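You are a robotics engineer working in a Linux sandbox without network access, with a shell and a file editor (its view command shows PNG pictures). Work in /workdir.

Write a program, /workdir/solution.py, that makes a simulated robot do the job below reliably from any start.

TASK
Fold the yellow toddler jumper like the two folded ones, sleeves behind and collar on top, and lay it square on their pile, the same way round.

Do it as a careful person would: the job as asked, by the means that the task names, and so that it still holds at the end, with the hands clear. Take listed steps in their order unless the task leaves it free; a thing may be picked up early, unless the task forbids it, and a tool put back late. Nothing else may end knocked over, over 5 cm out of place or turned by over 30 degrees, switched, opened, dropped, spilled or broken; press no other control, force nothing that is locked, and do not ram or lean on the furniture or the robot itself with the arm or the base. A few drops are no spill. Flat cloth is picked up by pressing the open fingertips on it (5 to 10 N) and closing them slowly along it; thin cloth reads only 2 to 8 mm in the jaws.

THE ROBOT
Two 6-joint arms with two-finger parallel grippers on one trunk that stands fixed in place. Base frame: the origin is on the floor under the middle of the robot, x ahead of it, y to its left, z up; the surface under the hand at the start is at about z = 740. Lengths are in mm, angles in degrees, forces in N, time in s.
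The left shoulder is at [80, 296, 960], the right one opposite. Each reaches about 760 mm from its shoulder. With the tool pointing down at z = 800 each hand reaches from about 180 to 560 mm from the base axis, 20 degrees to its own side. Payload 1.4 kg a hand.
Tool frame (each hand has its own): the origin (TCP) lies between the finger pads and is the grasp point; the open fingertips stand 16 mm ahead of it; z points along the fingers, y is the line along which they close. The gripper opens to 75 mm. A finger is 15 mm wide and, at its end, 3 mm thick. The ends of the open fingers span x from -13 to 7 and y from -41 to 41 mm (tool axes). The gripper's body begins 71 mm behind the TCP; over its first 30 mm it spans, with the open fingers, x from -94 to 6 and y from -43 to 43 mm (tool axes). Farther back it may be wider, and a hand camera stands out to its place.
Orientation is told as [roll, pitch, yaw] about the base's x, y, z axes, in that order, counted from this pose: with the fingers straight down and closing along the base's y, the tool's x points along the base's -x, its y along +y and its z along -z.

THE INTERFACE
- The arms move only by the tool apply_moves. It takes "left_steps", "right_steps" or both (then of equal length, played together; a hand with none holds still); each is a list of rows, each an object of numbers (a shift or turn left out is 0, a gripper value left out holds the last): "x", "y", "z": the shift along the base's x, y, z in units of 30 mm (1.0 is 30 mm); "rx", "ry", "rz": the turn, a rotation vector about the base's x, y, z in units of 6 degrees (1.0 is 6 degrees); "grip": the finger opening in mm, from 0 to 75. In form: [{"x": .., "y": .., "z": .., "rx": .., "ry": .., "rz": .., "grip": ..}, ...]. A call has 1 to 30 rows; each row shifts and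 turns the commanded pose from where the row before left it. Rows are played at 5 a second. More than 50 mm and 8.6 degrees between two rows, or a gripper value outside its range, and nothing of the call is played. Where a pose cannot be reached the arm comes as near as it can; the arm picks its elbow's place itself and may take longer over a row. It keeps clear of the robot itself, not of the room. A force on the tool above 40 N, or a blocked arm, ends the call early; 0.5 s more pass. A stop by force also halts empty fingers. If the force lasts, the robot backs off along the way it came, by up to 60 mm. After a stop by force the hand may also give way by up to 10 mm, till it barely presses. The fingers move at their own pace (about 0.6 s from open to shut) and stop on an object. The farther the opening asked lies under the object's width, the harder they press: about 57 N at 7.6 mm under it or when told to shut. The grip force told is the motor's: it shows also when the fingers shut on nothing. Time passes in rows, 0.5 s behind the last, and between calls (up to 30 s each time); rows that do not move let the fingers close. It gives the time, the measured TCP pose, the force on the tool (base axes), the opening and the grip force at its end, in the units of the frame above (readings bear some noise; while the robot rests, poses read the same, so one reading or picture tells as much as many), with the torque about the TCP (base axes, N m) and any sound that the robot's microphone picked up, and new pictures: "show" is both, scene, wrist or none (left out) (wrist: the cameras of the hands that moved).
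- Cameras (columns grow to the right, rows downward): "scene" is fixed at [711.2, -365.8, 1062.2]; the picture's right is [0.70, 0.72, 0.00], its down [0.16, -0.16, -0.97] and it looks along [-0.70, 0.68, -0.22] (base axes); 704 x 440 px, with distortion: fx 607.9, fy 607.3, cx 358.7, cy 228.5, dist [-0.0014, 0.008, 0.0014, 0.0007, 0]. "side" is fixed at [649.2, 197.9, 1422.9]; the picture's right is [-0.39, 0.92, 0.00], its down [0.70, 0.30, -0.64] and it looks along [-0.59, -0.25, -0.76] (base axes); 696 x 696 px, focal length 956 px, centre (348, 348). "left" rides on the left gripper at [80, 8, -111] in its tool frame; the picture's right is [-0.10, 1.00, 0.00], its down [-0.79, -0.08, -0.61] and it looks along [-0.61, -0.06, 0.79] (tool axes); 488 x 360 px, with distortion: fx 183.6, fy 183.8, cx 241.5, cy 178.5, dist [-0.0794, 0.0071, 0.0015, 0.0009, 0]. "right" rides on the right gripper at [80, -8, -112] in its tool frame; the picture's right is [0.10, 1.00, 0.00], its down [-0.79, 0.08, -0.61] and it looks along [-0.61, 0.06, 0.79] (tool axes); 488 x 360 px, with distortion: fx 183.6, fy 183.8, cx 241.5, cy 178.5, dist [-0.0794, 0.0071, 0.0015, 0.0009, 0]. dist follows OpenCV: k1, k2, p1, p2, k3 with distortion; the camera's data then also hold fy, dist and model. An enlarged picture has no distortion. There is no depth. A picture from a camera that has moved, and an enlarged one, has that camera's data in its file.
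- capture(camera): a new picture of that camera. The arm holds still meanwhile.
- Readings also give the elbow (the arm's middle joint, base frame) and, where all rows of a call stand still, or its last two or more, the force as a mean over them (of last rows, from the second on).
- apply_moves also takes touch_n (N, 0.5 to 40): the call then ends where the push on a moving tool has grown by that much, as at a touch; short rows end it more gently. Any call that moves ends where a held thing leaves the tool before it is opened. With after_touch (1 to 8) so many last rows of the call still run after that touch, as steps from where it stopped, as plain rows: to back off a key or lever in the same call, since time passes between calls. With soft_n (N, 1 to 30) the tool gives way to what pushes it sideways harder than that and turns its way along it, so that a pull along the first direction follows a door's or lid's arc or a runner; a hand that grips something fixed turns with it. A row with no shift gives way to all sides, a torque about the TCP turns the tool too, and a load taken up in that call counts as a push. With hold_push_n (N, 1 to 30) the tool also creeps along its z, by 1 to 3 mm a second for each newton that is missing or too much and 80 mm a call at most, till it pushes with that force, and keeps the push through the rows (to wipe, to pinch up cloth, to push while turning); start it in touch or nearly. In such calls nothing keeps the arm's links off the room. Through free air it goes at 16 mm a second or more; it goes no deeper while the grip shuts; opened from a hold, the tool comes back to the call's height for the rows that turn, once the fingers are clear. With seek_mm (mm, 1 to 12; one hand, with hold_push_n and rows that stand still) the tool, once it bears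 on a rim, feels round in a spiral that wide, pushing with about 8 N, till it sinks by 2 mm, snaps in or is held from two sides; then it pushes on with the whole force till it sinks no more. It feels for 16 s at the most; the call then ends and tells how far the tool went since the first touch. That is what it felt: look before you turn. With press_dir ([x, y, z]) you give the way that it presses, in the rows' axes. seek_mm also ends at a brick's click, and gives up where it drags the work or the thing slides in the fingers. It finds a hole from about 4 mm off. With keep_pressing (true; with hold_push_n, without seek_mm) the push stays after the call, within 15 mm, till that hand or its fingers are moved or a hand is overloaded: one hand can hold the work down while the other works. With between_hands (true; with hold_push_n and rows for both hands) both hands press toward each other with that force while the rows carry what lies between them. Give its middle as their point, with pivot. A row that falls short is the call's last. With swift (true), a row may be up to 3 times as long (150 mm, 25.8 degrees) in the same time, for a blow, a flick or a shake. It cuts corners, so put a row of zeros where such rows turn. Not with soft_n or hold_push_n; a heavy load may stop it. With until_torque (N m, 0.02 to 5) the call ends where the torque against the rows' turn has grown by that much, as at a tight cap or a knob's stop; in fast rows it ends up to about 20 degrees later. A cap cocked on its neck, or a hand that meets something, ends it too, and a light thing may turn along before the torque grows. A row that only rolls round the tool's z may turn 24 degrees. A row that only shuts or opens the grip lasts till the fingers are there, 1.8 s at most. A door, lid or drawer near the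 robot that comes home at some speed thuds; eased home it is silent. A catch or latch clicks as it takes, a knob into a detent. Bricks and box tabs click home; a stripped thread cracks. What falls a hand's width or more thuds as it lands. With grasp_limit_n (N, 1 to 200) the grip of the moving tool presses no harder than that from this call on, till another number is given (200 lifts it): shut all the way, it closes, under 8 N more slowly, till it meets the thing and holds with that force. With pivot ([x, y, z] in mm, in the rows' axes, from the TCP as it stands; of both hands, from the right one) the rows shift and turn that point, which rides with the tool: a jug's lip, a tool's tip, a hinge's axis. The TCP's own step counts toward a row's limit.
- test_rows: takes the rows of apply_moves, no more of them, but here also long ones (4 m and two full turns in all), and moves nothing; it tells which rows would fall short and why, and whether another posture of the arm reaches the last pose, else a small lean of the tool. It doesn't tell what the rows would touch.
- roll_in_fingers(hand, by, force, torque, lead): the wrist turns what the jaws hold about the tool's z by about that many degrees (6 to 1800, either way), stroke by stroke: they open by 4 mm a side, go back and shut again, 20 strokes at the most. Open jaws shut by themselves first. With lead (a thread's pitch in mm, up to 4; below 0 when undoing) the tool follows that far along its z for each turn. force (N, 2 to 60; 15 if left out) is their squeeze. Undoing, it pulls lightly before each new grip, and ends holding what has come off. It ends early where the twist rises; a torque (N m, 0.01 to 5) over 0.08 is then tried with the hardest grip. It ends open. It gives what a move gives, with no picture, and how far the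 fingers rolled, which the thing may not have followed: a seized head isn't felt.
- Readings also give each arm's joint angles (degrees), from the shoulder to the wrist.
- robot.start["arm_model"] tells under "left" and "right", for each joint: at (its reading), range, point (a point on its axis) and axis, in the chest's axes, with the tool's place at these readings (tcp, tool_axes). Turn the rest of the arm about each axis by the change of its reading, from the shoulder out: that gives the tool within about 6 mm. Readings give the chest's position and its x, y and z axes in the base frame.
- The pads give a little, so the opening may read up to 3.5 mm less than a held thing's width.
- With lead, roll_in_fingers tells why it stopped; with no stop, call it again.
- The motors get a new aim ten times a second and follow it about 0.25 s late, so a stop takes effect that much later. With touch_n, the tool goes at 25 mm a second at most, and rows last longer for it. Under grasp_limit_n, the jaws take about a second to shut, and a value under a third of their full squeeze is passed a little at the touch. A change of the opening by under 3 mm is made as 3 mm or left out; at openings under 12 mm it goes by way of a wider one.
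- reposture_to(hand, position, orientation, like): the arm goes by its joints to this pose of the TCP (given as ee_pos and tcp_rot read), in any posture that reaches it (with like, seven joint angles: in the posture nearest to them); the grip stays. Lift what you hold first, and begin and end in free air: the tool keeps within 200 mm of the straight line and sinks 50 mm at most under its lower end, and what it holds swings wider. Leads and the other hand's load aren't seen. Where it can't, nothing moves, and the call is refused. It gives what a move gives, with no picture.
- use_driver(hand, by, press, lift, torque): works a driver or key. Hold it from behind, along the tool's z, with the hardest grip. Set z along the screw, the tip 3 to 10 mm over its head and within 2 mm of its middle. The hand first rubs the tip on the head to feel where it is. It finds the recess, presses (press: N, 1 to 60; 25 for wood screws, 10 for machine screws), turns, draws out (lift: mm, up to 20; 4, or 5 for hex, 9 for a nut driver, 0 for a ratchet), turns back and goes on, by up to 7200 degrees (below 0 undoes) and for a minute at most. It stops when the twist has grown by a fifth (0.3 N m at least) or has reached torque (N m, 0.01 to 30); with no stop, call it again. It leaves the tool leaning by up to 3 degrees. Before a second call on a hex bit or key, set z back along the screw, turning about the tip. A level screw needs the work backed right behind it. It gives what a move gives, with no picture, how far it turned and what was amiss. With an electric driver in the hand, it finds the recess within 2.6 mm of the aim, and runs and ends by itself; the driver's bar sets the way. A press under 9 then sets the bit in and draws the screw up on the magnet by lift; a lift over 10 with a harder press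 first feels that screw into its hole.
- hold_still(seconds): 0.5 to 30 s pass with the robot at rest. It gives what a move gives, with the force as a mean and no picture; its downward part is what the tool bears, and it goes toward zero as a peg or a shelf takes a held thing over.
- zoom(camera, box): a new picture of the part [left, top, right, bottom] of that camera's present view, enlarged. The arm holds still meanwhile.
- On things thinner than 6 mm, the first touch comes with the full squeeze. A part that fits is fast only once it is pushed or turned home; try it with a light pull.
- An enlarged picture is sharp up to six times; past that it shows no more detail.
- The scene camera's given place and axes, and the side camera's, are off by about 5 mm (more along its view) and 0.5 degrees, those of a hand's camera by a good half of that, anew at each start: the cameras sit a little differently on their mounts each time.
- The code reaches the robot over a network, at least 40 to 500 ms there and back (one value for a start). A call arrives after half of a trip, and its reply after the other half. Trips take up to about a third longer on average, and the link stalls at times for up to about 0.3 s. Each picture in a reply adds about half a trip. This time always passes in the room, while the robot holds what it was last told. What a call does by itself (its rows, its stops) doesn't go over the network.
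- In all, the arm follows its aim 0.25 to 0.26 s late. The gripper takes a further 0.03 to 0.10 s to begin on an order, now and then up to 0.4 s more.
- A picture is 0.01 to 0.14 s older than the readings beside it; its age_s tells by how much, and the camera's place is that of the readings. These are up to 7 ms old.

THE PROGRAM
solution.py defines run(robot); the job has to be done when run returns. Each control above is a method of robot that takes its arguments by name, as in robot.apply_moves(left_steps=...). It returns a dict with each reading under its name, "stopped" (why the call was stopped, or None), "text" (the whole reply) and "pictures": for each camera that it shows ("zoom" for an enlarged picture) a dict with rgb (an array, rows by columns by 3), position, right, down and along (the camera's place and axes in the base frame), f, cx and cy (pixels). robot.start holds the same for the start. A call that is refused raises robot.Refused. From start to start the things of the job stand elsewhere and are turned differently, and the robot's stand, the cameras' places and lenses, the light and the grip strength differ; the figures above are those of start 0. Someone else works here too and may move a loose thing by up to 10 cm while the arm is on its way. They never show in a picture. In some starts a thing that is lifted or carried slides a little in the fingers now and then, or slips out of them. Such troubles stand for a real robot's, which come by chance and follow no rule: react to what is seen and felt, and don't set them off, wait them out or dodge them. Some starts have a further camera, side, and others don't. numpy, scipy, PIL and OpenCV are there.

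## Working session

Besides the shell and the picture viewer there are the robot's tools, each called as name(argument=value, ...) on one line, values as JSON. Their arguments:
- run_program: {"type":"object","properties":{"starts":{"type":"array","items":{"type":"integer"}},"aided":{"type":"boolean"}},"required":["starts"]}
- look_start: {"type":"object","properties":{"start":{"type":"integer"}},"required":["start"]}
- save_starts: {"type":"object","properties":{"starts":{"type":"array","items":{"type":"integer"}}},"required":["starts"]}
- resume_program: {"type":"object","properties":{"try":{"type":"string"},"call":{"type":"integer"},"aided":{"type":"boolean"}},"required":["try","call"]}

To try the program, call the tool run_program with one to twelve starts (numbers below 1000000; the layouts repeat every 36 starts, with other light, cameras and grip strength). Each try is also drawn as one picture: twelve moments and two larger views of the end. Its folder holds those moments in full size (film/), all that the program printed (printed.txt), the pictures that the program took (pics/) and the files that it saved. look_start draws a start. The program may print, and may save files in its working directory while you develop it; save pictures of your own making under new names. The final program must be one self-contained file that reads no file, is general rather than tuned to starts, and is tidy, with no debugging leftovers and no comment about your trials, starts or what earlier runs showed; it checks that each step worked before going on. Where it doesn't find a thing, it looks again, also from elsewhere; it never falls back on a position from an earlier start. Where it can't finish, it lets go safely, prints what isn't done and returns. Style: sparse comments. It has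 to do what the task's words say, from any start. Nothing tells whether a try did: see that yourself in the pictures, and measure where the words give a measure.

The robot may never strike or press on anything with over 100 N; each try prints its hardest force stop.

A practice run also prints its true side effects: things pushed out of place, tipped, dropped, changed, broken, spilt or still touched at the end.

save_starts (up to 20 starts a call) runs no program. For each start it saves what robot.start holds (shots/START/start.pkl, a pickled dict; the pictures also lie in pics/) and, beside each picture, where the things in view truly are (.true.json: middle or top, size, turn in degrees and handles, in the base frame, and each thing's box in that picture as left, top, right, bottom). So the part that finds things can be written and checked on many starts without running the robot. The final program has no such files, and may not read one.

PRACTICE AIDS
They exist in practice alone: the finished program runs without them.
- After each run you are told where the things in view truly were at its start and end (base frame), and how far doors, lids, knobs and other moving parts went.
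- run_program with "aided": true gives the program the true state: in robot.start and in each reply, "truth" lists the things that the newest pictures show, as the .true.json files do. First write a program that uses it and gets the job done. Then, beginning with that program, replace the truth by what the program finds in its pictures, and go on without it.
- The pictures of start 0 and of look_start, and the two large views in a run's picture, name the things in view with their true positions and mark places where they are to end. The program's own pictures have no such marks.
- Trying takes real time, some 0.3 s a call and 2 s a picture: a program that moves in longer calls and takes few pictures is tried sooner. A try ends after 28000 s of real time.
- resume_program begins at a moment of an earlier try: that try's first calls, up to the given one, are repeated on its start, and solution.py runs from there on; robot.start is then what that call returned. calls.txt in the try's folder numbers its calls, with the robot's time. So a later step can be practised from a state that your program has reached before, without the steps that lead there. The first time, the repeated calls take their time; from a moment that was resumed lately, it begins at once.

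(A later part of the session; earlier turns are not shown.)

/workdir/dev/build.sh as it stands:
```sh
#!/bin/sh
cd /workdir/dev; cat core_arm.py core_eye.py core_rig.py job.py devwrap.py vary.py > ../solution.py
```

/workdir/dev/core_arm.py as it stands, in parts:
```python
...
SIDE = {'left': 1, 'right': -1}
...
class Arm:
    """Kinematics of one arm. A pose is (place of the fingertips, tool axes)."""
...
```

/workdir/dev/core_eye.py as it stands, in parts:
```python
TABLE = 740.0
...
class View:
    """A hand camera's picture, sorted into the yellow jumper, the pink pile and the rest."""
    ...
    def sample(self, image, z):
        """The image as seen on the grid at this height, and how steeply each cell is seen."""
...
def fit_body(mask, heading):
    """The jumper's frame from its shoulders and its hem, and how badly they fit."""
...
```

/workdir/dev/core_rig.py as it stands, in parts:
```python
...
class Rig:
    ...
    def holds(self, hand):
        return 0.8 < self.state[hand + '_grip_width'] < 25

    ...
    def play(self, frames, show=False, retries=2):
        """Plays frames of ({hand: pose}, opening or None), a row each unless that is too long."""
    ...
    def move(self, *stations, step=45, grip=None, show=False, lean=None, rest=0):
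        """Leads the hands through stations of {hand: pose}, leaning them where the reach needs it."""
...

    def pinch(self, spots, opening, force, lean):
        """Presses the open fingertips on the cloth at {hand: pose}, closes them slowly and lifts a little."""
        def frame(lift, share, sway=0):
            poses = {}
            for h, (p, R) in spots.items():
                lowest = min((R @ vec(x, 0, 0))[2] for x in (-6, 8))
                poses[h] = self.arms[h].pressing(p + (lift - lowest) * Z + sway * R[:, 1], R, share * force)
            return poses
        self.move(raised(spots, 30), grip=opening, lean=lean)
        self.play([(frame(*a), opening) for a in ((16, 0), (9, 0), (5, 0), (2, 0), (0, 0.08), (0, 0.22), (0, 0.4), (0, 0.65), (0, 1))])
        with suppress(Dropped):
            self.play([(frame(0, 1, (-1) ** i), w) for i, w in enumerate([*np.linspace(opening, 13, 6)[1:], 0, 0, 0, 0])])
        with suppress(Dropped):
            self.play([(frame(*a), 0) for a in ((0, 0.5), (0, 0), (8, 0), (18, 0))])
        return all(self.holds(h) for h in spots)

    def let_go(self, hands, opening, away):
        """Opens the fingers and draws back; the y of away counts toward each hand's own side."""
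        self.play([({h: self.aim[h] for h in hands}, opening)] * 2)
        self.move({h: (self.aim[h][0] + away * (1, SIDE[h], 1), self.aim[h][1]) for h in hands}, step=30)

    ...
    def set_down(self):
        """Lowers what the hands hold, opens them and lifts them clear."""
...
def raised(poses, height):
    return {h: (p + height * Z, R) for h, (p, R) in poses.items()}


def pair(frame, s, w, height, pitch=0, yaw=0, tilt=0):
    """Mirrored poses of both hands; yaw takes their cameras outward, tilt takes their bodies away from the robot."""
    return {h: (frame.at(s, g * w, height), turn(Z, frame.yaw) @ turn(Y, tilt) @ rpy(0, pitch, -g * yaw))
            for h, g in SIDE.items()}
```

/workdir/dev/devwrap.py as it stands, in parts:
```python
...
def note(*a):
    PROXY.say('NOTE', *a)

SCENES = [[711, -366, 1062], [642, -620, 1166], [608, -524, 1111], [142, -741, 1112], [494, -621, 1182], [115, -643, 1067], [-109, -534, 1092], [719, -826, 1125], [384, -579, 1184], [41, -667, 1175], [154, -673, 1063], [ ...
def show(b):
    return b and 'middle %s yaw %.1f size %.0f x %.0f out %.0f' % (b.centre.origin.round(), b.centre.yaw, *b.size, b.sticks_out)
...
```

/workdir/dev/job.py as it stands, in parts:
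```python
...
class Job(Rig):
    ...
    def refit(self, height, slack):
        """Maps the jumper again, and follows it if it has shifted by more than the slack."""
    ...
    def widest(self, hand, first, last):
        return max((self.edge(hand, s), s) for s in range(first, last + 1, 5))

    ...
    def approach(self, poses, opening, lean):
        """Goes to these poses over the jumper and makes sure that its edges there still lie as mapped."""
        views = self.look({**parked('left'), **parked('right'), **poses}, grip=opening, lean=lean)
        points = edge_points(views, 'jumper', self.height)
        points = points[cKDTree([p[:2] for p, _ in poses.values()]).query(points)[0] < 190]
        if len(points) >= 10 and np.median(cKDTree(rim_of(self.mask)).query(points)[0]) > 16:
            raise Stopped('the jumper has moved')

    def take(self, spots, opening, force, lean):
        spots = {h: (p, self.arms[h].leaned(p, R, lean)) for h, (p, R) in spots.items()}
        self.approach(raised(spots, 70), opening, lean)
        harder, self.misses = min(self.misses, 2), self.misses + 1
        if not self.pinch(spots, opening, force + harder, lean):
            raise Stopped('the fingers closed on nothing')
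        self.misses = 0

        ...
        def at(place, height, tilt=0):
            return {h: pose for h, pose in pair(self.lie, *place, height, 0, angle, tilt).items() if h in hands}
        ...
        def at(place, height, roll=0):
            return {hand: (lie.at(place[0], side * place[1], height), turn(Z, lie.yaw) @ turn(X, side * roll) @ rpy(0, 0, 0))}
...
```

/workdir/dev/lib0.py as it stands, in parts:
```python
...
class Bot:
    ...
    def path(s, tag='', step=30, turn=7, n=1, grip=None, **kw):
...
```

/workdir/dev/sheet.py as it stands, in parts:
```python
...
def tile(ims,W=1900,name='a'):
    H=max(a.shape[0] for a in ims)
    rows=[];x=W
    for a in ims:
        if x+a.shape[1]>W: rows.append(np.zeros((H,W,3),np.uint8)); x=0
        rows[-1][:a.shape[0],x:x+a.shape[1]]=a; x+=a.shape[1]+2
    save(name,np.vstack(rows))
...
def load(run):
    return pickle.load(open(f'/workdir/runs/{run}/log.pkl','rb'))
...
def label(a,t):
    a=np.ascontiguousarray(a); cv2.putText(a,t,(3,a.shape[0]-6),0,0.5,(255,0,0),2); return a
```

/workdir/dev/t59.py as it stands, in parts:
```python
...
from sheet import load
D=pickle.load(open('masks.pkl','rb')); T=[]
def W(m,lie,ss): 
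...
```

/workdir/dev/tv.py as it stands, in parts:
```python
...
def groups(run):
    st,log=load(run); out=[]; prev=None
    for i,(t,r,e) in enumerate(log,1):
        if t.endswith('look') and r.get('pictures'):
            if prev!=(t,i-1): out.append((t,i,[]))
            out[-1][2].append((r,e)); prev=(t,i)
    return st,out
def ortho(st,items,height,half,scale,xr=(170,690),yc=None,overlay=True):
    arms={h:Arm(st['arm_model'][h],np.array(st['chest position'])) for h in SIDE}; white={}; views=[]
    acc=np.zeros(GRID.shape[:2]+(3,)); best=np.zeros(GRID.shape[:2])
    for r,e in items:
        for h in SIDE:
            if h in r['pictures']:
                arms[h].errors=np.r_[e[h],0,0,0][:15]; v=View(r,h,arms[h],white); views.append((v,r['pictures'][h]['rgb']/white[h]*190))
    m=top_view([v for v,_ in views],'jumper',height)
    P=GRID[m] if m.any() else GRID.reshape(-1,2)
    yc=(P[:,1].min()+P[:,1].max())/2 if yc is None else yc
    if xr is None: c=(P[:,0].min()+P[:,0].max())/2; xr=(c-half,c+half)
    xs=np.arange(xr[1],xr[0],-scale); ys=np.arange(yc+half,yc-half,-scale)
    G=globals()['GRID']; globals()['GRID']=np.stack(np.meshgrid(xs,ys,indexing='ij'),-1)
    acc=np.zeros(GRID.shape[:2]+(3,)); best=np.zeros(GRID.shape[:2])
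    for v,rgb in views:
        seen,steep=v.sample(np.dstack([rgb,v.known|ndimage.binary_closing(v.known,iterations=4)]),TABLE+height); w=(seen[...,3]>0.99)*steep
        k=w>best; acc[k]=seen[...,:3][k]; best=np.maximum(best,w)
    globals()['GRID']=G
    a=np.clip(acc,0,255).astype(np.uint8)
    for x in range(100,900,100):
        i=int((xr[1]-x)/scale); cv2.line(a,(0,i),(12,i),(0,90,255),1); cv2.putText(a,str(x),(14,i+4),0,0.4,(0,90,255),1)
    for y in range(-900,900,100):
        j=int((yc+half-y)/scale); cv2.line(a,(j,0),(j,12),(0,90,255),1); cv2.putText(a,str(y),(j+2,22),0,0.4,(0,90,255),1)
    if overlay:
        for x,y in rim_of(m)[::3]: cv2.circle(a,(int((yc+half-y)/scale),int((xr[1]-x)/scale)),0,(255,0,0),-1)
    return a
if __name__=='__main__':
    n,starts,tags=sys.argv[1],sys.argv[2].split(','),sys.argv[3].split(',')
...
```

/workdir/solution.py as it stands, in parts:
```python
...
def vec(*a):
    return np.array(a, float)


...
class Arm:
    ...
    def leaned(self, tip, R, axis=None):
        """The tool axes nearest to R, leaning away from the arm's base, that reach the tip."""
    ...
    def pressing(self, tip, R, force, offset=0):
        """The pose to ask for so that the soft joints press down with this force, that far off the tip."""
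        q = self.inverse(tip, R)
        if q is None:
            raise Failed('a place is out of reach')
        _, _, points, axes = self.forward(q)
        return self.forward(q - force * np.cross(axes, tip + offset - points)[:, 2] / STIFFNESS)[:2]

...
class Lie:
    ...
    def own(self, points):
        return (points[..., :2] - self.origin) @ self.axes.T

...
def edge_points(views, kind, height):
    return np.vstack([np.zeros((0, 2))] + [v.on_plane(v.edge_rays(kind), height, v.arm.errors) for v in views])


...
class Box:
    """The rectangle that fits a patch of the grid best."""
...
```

View /workdir/v/a.png

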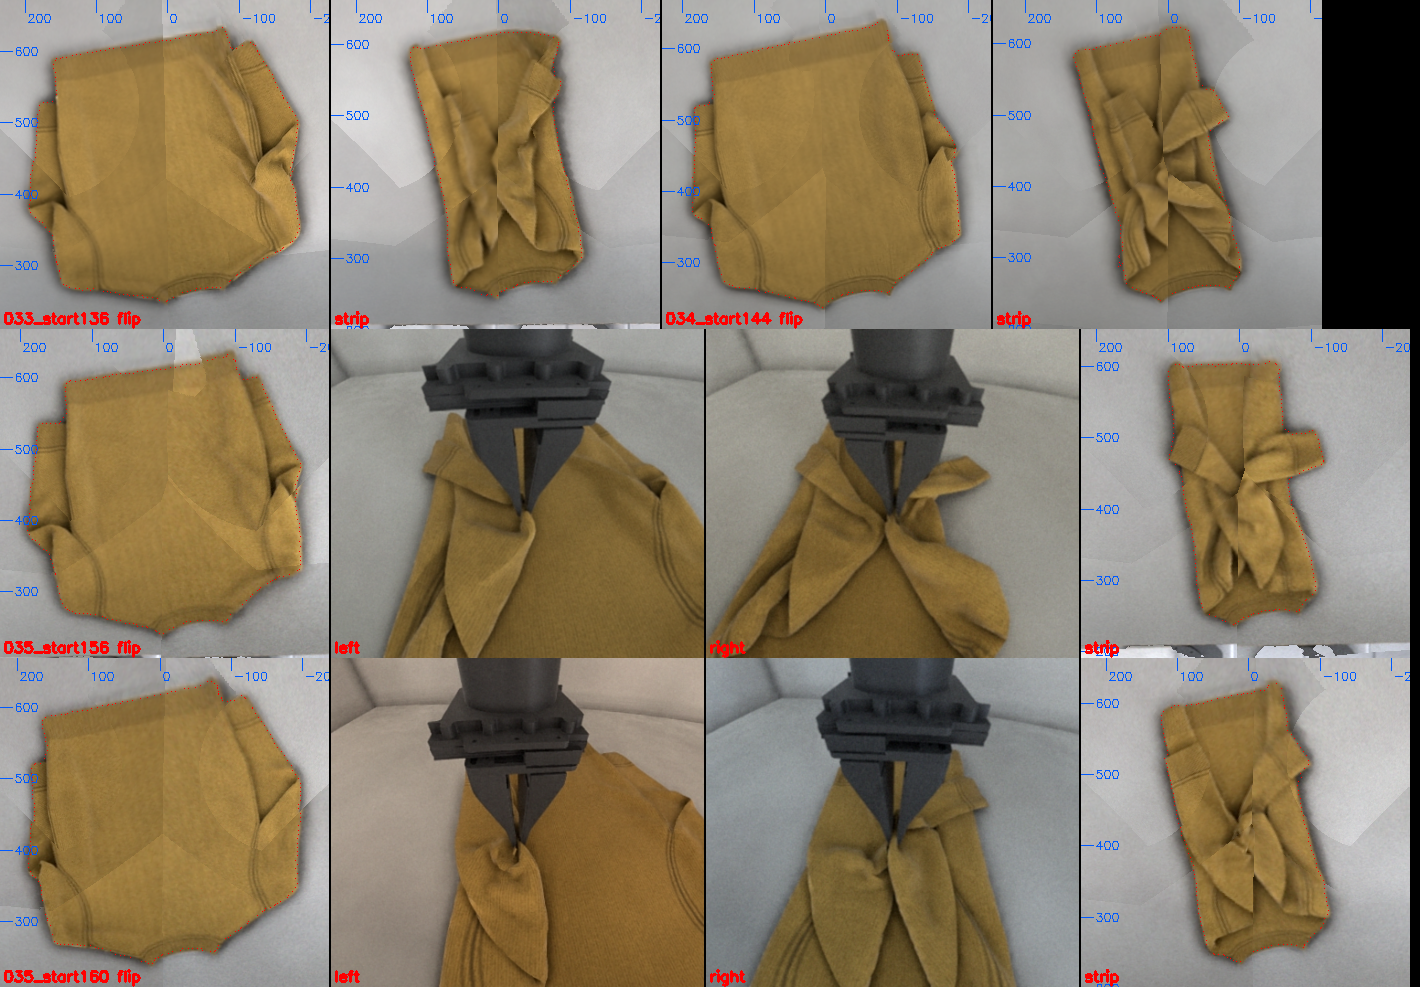

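```bash
cd /workdir/dev; cat vary_032.py; for n in 028 029 030 031 032; do echo == $n; grep -A8 "def turn_over" job_$n.py | grep "s, w\|take\|half"; grep -A3 "def sleeves_in" job_$n.py | grep "angle ="; for d in ../runs/${n}_start*; do echo ${d##*start} $(grep "NOTE variant" $d/log.txt | cut -c13-110) $(grep "NOTE widths" $d/log.txt | sed -n 2p | cut -c13-); done; done
```

```text
def vary(start):
    plain = Job.lies_square
    def patted(self):
        plain(self)
        pile, force = self.pile.centre, (8, 16)[start % 2]
        note('variant', force)
        for s, w in ((62, -25), (62, 25), (0, 22), (0, -25)):
            frame = Lie(*pile.at(0, w)[:2], pile.yaw)
            tilt = next((t for t in (0, 6, 12, 18) if self.arms['right'].reaches(*edgewise(frame, s, PILE_TOP + 5, t, 60)['right'])), 24)
            if not self.possible('right', edgewise(frame, s - 8, PILE_TOP + 65, tilt, 60)['right'], 60): continue
            def press(height, share):
                tip, R = edgewise(frame, s, PILE_TOP + height + 30 * np.sin(np.radians(tilt)), tilt, 60)['right']
                return {'right': self.arms['right'].pressing(tip, R, force * share, 57 * frame.lean)}, 60
            try:
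                self.move(edgewise(frame, s, PILE_TOP + 65, tilt, 60), grip=60, lean=frame.slant(1))
                self.play([press(*a) for a in ((48, 0), (36, 0), (26, 0.1), (18, 0.4), (14, 0.7), (12, 1), (12, 1))])
                note('pat', tilt, self.state['right_ft_force'], (self.pose('right')[0] - pile.at(0, 0, PILE_TOP)).round())
                self.play([press(*a) for a in ((14, 0.5), (22, 0.1), (40, 0), (65, 0))])
            except Failed as e:
                note('STOP pat', e); self.rise('right', 140, 60)
        self.rise('right', 160, 60)
        return plain(self)
    Job.lies_square = patted
== 028
        w, far, end = (FLIP[k] for k in ('half', 'far', 'end'))
        self.take(pair(self.lie, s, w, 1, -38, 65), 36, 6, -Y)
36 0 {'half': 130, 'far': 450, 'end': 45, 'spread': 0} {'angle': 25, 'top': (40, 148)} [[108, 109, 97, 96, 93, 92, 93], [84, 82, 81, 82, 93, 88, 90]]
37 0 {'half': 130, 'far': 450, 'end': 45, 'spread': 0} {'angle': 25, 'top': (40, 148)} [[93, 85, 86, 88, 91, 94, 97], [83, 86, 81, 82, 99, 93, 91]]
38 0 {'half': 130, 'far': 450, 'end': 45, 'spread': 0} {'angle': 25, 'top': (40, 148)} [[100, 84, 85, 89, 92, 93, 96], [84, 85, 85, 88, 89, 92, 94]]
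39 3 {'half': 134, 'far': 450, 'end': 45, 'spread': 3} {'angle': 27, 'top': (38, 143)} [[91, 85, 84, 88, 95, 99, 102], [81, 83, 75, 77, 80, 80, 82]]
40 1 {'half': 130, 'far': 450, 'end': 45, 'spread': 5} {'angle': 25, 'top': (40, 148)} [[91, 85, 80, 84, 87, 91, 94], [80, 81, 81, 85, 89, 92, 94]]
41 2 {'half': 138, 'far': 450, 'end': 45, 'spread': 3} {'angle': 24, 'top': (44, 156)} [[85, 81, 81, 86, 100, 92, 94], [81, 86, 86, 88, 89, 93, 96]]
42 1 {'half': 130, 'far': 450, 'end': 45, 'spread': 5} {'angle': 25, 'top': (40, 148)} [[83, 81, 78, 79, 87, 93, 96], [103, 101, 98, 98, 95, 94, 97]]
43 0 {'half': 130, 'far': 450, 'end': 45, 'spread': 0} {'angle': 25, 'top': (40, 148)} [[86, 82, 82, 82, 87, 92, 95], [85, 86, 84, 84, 83, 86, 89]]
45 2 {'half': 138, 'far': 450, 'end': 45, 'spread': 3} {'angle': 24, 'top': (44, 156)} [[83, 80, 79, 79, 83, 90, 92], [82, 82, 79, 81, 85, 87, 89]]
46 3 {'half': 134, 'far': 450, 'end': 45, 'spread': 3} {'angle': 27, 'top': (38, 143)} [[91, 90, 79, 81, 93, 84, 83], [82, 84, 83, 84, 110, 89, 93]]
47 0 {'half': 130, 'far': 450, 'end': 45, 'spread': 0} {'angle': 25, 'top': (40, 148)} [[84, 81, 78, 81, 84, 90, 92], [95, 96, 95, 98, 95, 97, 97]]
48 0 {'half': 130, 'far': 450, 'end': 45, 'spread': 0} {'angle': 25, 'top': (40, 148)} [[88, 81, 80, 81, 86, 92, 97], [90, 88, 85, 86, 83, 86, 84]]
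== 029
        w, far, end = (FLIP[k] for k in ('half', 'far', 'end'))
        self.take(pair(self.lie, s, w, 1, -38, 65), 36, 6, -Y)
84 1 {'half': 134, 'far': 445, 'end': 45, 'spread': 3} {'angle': 24.5, 'top': (42, 152)} [[158, 176, 196, 200, 177, 162, 117], [152, 193, 212, 218, 186, 165, 130]]
85 2 {'half': 142, 'far': 445, 'end': 45, 'spread': 2} {'angle': 24, 'top': (46, 160)} [[164, 203, 223, 233, 217, 198, 133], [152, 180, 197, 204, 185, 169, 121]]
86 0 {'half': 138, 'far': 445, 'end': 45, 'spread': 3} {'angle': 24, 'top': (44, 156)} [[164, 186, 198, 204, 187, 176, 131], [152, 173, 190, 192, 172, 159, 124]]
87 0 {'half': 138, 'far': 445, 'end': 45, 'spread': 3} {'angle': 24, 'top': (44, 156)} [[166, 189, 206, 215, 194, 183, 132], [155, 179, 195, 201, 179, 161, 121]]
88 2 {'half': 142, 'far': 445, 'end': 45, 'spread': 2} {'angle': 24, 'top': (46, 160)} [[156, 187, 206, 217, 200, 182, 124], [155, 187, 205, 216, 199, 185, 130]]
89 0 {'half': 138, 'far': 445, 'end': 45, 'spread': 3} {'angle': 24, 'top': (44, 156)} [[154, 177, 196, 200, 189, 177, 121], [163, 187, 205, 213, 196, 183, 132]]
90 2 {'half': 142, 'far': 445, 'end': 45, 'spread': 2} {'angle': 24, 'top': (46, 160)} [[167, 199, 219, 226, 209, 190, 132], [129, 182, 195, 189, 180, 171, 125]]
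91 2 {'half': 142, 'far': 445, 'end': 45, 'spread': 2} {'angle': 24, 'top': (46, 160)} [[159, 180, 201, 205, 190, 178, 123], [148, 192, 210, 216, 207, 185, 170]]
92 1 {'half': 134, 'far': 445, 'end': 45, 'spread': 3} {'angle': 24.5, 'top': (42, 152)} [[157, 175, 196, 200, 177, 164, 121], [168, 187, 208, 210, 190, 175, 133]]
93 0 {'half': 138, 'far': 445, 'end': 45, 'spread': 3} {'angle': 24, 'top': (44, 156)} [[161, 185, 203, 206, 185, 169, 127], [157, 182, 202, 206, 188, 176, 127]]
94 1 {'half': 134, 'far': 445, 'end': 45, 'spread': 3} {'angle': 24.5, 'top': (42, 152)} [[157, 170, 192, 186, 173, 165, 128], [158, 175, 192, 185, 167, 150, 126]]
95 1 {'half': 134, 'far': 445, 'end': 45, 'spread': 3} {'angle': 24.5, 'top': (42, 152)} [[165, 183, 203, 207, 187, 174, 130], [153, 178, 188, 195, 182, 162, 120]]
== 030
        w, far, end = (FLIP[k] for k in ('half', 'far', 'end'))
        self.take(pair(self.lie, s, w, 1, -38, 65), 36, 6, -Y)
100 1 -20 {'half': 132, 'far': 445, 'end': 45, 'spread': 3} {'angle': 23, 'top': (43, 154)} [[155, 186, 206, 217, 200, 179, 129], [156, 187, 204, 212, 189, 167, 126]]
101 1 -20 {'half': 132, 'far': 445, 'end': 45, 'spread': 3} {'angle': 23, 'top': (43, 154)} [[155, 182, 196, 202, 183, 165, 129], [163, 189, 208, 214, 190, 168, 129]]
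102 2 -14 {'half': 127, 'far': 445, 'end': 45, 'spread': 3} {'angle': 25, 'top': (40, 148)} [[166, 184, 205, 209, 183, 161, 129], [152, 167, 182, 185, 163, 149, 119]]
103 0 -20 {'half': 130, 'far': 445, 'end': 45, 'spread': 3} {'angle': 25, 'top': (40, 148)} [[148, 178, 199, 208, 193, 173, 121], [162, 175, 195, 192, 175, 162, 132]]
104 2 -14 {'half': 127, 'far': 445, 'end': 45, 'spread': 3} {'angle': 25, 'top': (40, 148)} [[167, 179, 205, 200, 178, 163, 133], [152, 169, 182, 190, 165, 147, 121]]
105 1 -14 {'half': 132, 'far': 445, 'end': 45, 'spread': 3} {'angle': 23, 'top': (43, 154)} [[159, 181, 198, 191, 175, 161, 132], [153, 171, 196, 207, 192, 178, 172]]
106 1 -14 {'half': 132, 'far': 445, 'end': 45, 'spread': 3} {'angle': 23, 'top': (43, 154)} [[155, 176, 193, 197, 181, 169, 118], [158, 190, 205, 208, 189, 168, 131]]
107 1 -14 {'half': 132, 'far': 445, 'end': 45, 'spread': 3} {'angle': 23, 'top': (43, 154)} [[153, 172, 192, 199, 178, 166, 119], [159, 185, 204, 206, 186, 169, 134]]
96 2 -20 {'half': 127, 'far': 445, 'end': 45, 'spread': 3} {'angle': 25, 'top': (40, 148)} [[157, 164, 182, 172, 158, 134, 125], [157, 174, 192, 202, 183, 169, 125]]
97 1 -14 {'half': 132, 'far': 445, 'end': 45, 'spread': 3} {'angle': 23, 'top': (43, 154)} [[156, 179, 195, 193, 167, 152, 123], [161, 186, 210, 211, 192, 176, 133]]
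98 1 -14 {'half': 132, 'far': 445, 'end': 45, 'spread': 3} {'angle': 23, 'top': (43, 154)} [[162, 171, 196, 191, 171, 157, 128], [153, 177, 193, 202, 183, 165, 146]]
99 2 -20 {'half': 127, 'far': 445, 'end': 45, 'spread': 3} {'angle': 25, 'top': (40, 148)} [[153, 171, 192, 196, 167, 150, 119], [163, 185, 202, 205, 180, 162, 133]]
== 031
        s, w = 47, 130
        self.take(pair(self.lie, s, w, 1, -38, 65), 36, 6, -Y)
        hands, spot, crease_top, angle = self.outspread(), vec(236, 355), vec(40, 148), 25
108 [[163, 184, 204, 211, 192, 176, 132], [141, 165, 176, 185, 190, 177, 168]]
109 [[152, 176, 196, 200, 171, 152, 117], [160, 187, 208, 217, 196, 181, 163]]
110 [[165, 184, 207, 212, 193, 177, 132], [152, 185, 199, 208, 179, 150, 119]]
111 [[151, 167, 187, 183, 173, 165, 125], [164, 185, 205, 209, 185, 166, 134]]
112 [[149, 175, 194, 204, 187, 174, 163], [161, 183, 200, 197, 180, 164, 134]]
113 [[167, 184, 205, 207, 185, 171, 130], [152, 177, 184, 194, 175, 159, 123]]
114 [[153, 179, 194, 201, 178, 160, 122], [160, 182, 201, 211, 190, 172, 158]]
120 [[151, 172, 193, 200, 183, 173, 117], [166, 194, 213, 214, 185, 163, 134]]
128 [[158, 181, 204, 211, 189, 172, 126], [160, 180, 193, 200, 181, 167, 125]]
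135 [[165, 190, 210, 218, 192, 169, 130], [151, 178, 183, 193, 171, 156, 121]]
139 [[165, 179, 201, 197, 178, 164, 133], [153, 174, 192, 197, 173, 154, 119]]
171 [[153, 170, 188, 184, 164, 152, 122], [156, 191, 209, 216, 192, 169, 132]]
== 032
        s, w = 47, 130
        self.take(pair(self.lie, s, w, 1, -38, 65), 36, 6, -Y)
        hands, spot, crease_top, angle = self.outspread(), vec(236, 355), vec(40, 148), 25
115 8 [[154, 174, 198, 209, 190, 181, 172], [160, 171, 185, 174, 152, 138, 128]]
117 16 [[152, 182, 205, 218, 208, 193, 182], [144, 178, 197, 199, 178, 164, 134]]
118 16 [[163, 183, 202, 201, 179, 161, 132], [148, 170, 182, 194, 181, 165, 157]]
119 8 [[152, 178, 198, 206, 185, 168, 121], [159, 179, 196, 196, 182, 169, 133]]
121 16 [[166, 179, 202, 200, 179, 166, 134], [154, 171, 187, 192, 172, 156, 121]]
122 16 [[158, 168, 187, 179, 164, 154, 121], [161, 186, 202, 207, 181, 163, 131]]
123 16 [[157, 171, 190, 183, 170, 161, 132], [149, 172, 185, 183, 167, 151, 122]]
124 8 [[155, 183, 201, 211, 190, 173, 127], [161, 184, 203, 210, 188, 170, 131]]
125 8 [[159, 188, 209, 217, 197, 179, 130], [150, 176, 196, 194, 168, 148, 120]]
126 8 [[156, 166, 182, 175, 164, 157, 122], [161, 177, 194, 187, 174, 163, 133]]
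127 16 [[162, 179, 204, 199, 180, 163, 132], [148, 177, 191, 197, 176, 161, 120]]
129 8 [[151, 173, 194, 199, 179, 166, 121], [165, 184, 198, 199, 178, 163, 134]]
```

```bash
cd /workdir/dev; cat > t60.py <<'E'
import sys,pickle
exec(open('tv.py').read().split("if __name__")[0])
D=pickle.load(open('masks.pkl','rb')); ims=[]; side=sys.argv[2] if len(sys.argv)>2 else 'right'; g=SIDE[side]
for run in sys.argv[1].split(','):
    run=run.replace('_','_start'); st,gs=groups(run); k=[i for i,x in enumerate(gs) if 'survey' in x[0]][2]
    lie,_=fit_body(D[run]['surveys'][0],12)
    items=[it for x in gs[k+1:k+5] for it in x[2] if side in it[0]['pictures']]
    arms={h:Arm(st['arm_model'][h],np.array(st['chest position'])) for h in SIDE}
    r,e=min(items,key=lambda it:np.linalg.norm(np.array(it[0]['pictures'][side]['position'])-lie.at(100,g*190,190)))
    arms[side].errors=e[side]; white={}; v=View(r,side,arms[side],white)
    G=GRID; S,W=np.meshgrid(np.arange(290,20,-0.6),np.arange(-90,90,0.6),indexing='ij'); W=g*150-W
    GRID=lie.origin+np.dstack([S,W])@lie.axes; a=np.clip(v.sample(r['pictures'][side]['rgb']/white[side]*215,TABLE+6)[0],0,255).astype(np.uint8); GRID=G
    for s in (100,150,200,250): cv2.line(a,(0,int((290-s)/.6)),(10,int((290-s)/.6)),(0,0,255),1); cv2.putText(a,str(s),(12,int((290-s)/.6)+4),0,.4,(0,0,255),1)
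    for w in (100,150,200): j=int((g*150-g*w+90)/.6); cv2.line(a,(j,0),(j,10),(0,0,255),1); cv2.putText(a,str(w),(j-10,22),0,.4,(0,0,255),1)
    ims.append(label(a,run))
tile(ims,1830)
E
python3 t60.py 033_136,034_144,035_156,037_511,037_512,033_132,036_178,036_175,036_165,037_506,037_508,037_509
```

```text
(no output)
```

View /workdir/v/a.png

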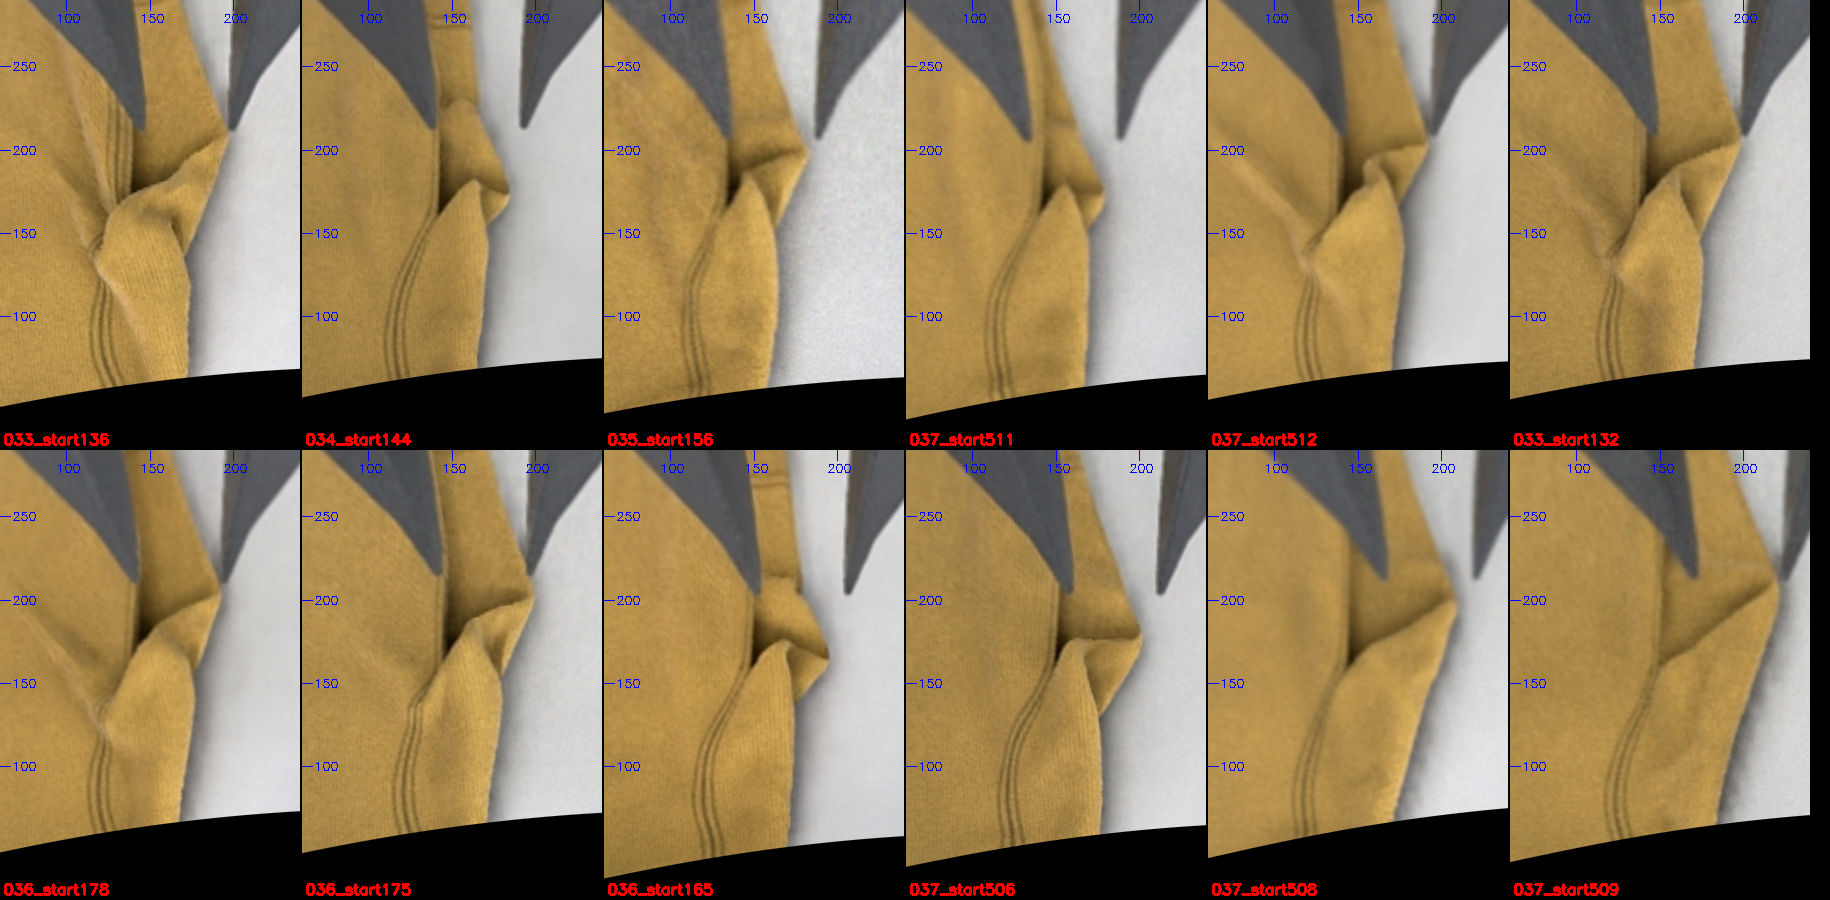

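```bash
cd /workdir/dev; cp job.py job_037.py; cp core_rig.py core_rig_037.py; cp ../solution.py sol_037.py; cp vary.py vary_036.py
python3 - <<'E'
s=open('core_rig.py').read()
a=s.index("    def pinch("); b=s.index("    def let_go(")
s=s[:a]+'''    def pressing(self, spots, force, lift=0, sway=0):
        """The poses that press the fingertips on {hand: pose} with this force."""
        poses = {}
        for h, (p, R) in spots.items():
            lowest = min((R @ vec(x, 0, 0))[2] for x in (-6, 8))
            poses[h] = self.arms[h].pressing(p + (lift - lowest) * Z + sway * R[:, 1], R, force)
        return poses

    def press(self, spots, opening, force, lean):
        self.move(raised(spots, 30), grip=opening, lean=lean)
        ramp = ((16, 0), (9, 0), (5, 0), (2, 0), (0, 0.08), (0, 0.22), (0, 0.4), (0, 0.65), (0, 1))
        self.play([(self.pressing(spots, share * force, lift), opening) for lift, share in ramp])

    def unpress(self, spots, force):
        with suppress(Dropped):
            self.play([(self.pressing(spots, share * force, lift), 0) for lift, share in ((0, 0.5), (0, 0), (8, 0), (18, 0))])

    def pinch(self, spots, opening, force, lean):
        """Presses the open fingertips on the cloth, closes them slowly and lifts a little."""
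        self.press(spots, opening, force, lean)
        with suppress(Dropped):
            closing = [*np.linspace(opening, 13, 6)[1:], 0, 0, 0, 0]
            self.play([(self.pressing(spots, force, 0, (-1) ** i), w) for i, w in enumerate(closing)])
        self.unpress(spots, force)
        return all(self.holds(h) for h in spots)

'''+s[b:]
open('core_rig.py','w').write(s)
E
cat > vary.py <<'E'


def vary(start):
    plain = Job.look
    def do(self, *stations, **k):
        views = plain(self, *stations, **k)
        f = sys._getframe(1)
        if f.f_code.co_name == 'turn_in':
            L = f.f_locals
            fold = L['lie'].own(edge_points(views, 'jumper', 8)) * (1, L['side'])
            fold = fold[(abs(fold[:, 0] - max(L['s'] - 15, 80)) < 45) & (fold[:, 1] > 40), 1]
            note('held fold', np.round(np.percentile(fold, 10), 1) if len(fold) else 0)
        return views
    Job.look = do
    pinching = start in (0, 7, 24, 34, 1, 13)

    def draw_out(self, hand):
        edge, s = self.widest(hand, 160, 215)
        pull = np.clip(210 - edge, 16, 32)
        note('variant', 'pinch' if pinching else 'stroke', hand, s, round(edge))
        at = lambda ds, w, z=1: {hand: pair(self.lie, s + ds, edge + w, z)[hand]}
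        if pinching:
            self.take(at(5, -7), 28, 6, self.lie.lean)
            self.move(at(9, -7 + pull / 2, 16), at(13, -7 + pull, 9), step=10, lean=self.lie.lean, rest=1)
            self.let_go([hand], 24, vec(0, 8, 70))
        else:
            lean = lambda poses: {h: (p, self.arms[h].leaned(p, R, self.lie.lean)) for h, (p, R) in poses.items()}
            way = [lean(at(6 + 8 * k, -13 + (pull + 6) * k, 2)) for k in np.linspace(0, 1, 7)]
            self.approach(raised(way[0], 70), 0, self.lie.lean)
            self.press(way[0], 0, 4, self.lie.lean)
            self.play([(self.pressing(spots, 4), 0) for spots in way[1:]])
            self.unpress(way[-1], 4)
            self.move(raised(way[-1], 70), lean=self.lie.lean)
    Job.draw_out = draw_out
    sides = Job.fold_sides
    def fold_sides(self):
        hands = [h for h in SIDE if self.widest(h, 160, 180)[0] < 197]
        for h in hands:
            try: self.draw_out(h)
            except Stopped as e: note('STOP draw', e); self.set_down()
        if hands: self.refit(5, 0)
        return sides(self)
    Job.fold_sides = fold_sides
    def stop(self):
        note('packet', show(Box(self.mask))); raise KeyError('end')
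    Job.find_pile = stop
E
./build.sh; python3 - <<'E'
import sys,pickle,numpy as np
sys.path.insert(0,'.')
from sheet import load
exec(open('devwrap.py').read().split('SCENES =')[1].split('\n')[0].join(['SCENES =','']))
for r in '033_start136 034_start144 035_start156 037_start511 037_start512 033_start132 036_start178 036_start175 035_start160 037_start505 035_start157 034_start149'.split():
    st,_=load(r); print(r,int(r[9:])%36,int(np.argmin(np.linalg.norm(np.array(SCENES)-np.array(st['pictures']['scene']['position']),axis=1))))
E
V=1 timeout 400 python3 fake.py 0 2>&1 | tail -20
```

```text
033_start136 28 11
034_start144 0 0
035_start156 12 2
037_start511 7 5
037_start512 8 32
033_start132 24 5
036_start178 34 6
036_start175 31 32
035_start160 16 28
037_start505 1 29
035_start157 13 13
034_start149 5 35
NOTE jumper [546.5  99.8 180. ] [array([ 0. ,  0.2, -0.4,  0.3,  0. , -0. ]), array([ 0. ,  0.2, -0.5,  0.4, -0. ,  0. ])]
NOTE pinch 0 [4, 4]
NOTE widths [[138, 162, 188, 176, 150, 140, 136], [137, 161, 185, 175, 147, 139, 133]]
NOTE pinch 0 [4, 4]
NOTE widths [[149, 179, 203, 199, 176, 156, 132], [149, 181, 203, 201, 177, 157, 133]]
NOTE turn in left [180. 208.]
NOTE pinch 0 [4]
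NOTE held fold 188.2
NOTE turn in right [180. 207.]
NOTE pinch 0 [4]
NOTE held fold 186.9
NOTE widths [[91, 89, 89, 89, 89, 89, 89], [92, 91, 90, 90, 90, 91, 91]]
NOTE strip middle [443.   3.] yaw 12.1 size 357 x 181 out 9
NOTE pinch 0 [4, 4]
NOTE packet middle [553.  26.] yaw 12.1 size 189 x 182 out 1
NOTE FAILED KeyError('end') [('run', 889), ('stop', 1026)]
start 0
FAILED 69 KeyError('end') ['stop']
  time 171 calls 69
```

```bash
cd /workdir/dev; sed -i 's/pinching = start in (0, 7, 24, 34, 1, 13)/pinching = start in (0, 5, 6, 28, 13)/' vary.py; ./build.sh; sed 's/\[0\] < 197/[0] < 297/' ../solution.py > /tmp/s1.py; sed 's/pinching = start in/pinching = start not in/' /tmp/s1.py > /tmp/s2.py; SRC=/tmp/s1.py V=1 timeout 250 python3 fake.py 0 2>&1 | grep -v widths | tail -14;  SRC=/tmp/s2.py V=1 timeout 250 python3 fake.py 0 2>&1 | grep -v widths| tail -14
```

```text
NOTE pinch 0 [4]
NOTE turn in left [180. 208.]
NOTE pinch 0 [4]
NOTE held fold 188.2
NOTE turn in right [180. 207.]
NOTE pinch 0 [4]
NOTE held fold 186.9
NOTE strip middle [443.   3.] yaw 12.1 size 357 x 181 out 9
NOTE pinch 0 [4, 4]
NOTE packet middle [553.  26.] yaw 12.1 size 189 x 182 out 1
NOTE FAILED KeyError('end') [('run', 889), ('stop', 1026)]
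start 0
FAILED 88 KeyError('end') ['stop']
  time 208 calls 88
NOTE variant stroke right 180 207
NOTE turn in left [180. 208.]
NOTE pinch 0 [4]
NOTE held fold 188.2
NOTE turn in right [180. 207.]
NOTE pinch 0 [4]
NOTE held fold 186.9
NOTE strip middle [443.   3.] yaw 12.1 size 357 x 181 out 9
NOTE pinch 0 [4, 4]
NOTE packet middle [553.  26.] yaw 12.1 size 189 x 182 out 1
NOTE FAILED KeyError('end') [('run', 889), ('stop', 1026)]
start 0
FAILED 84 KeyError('end') ['stop']
  time 201 calls 84
```

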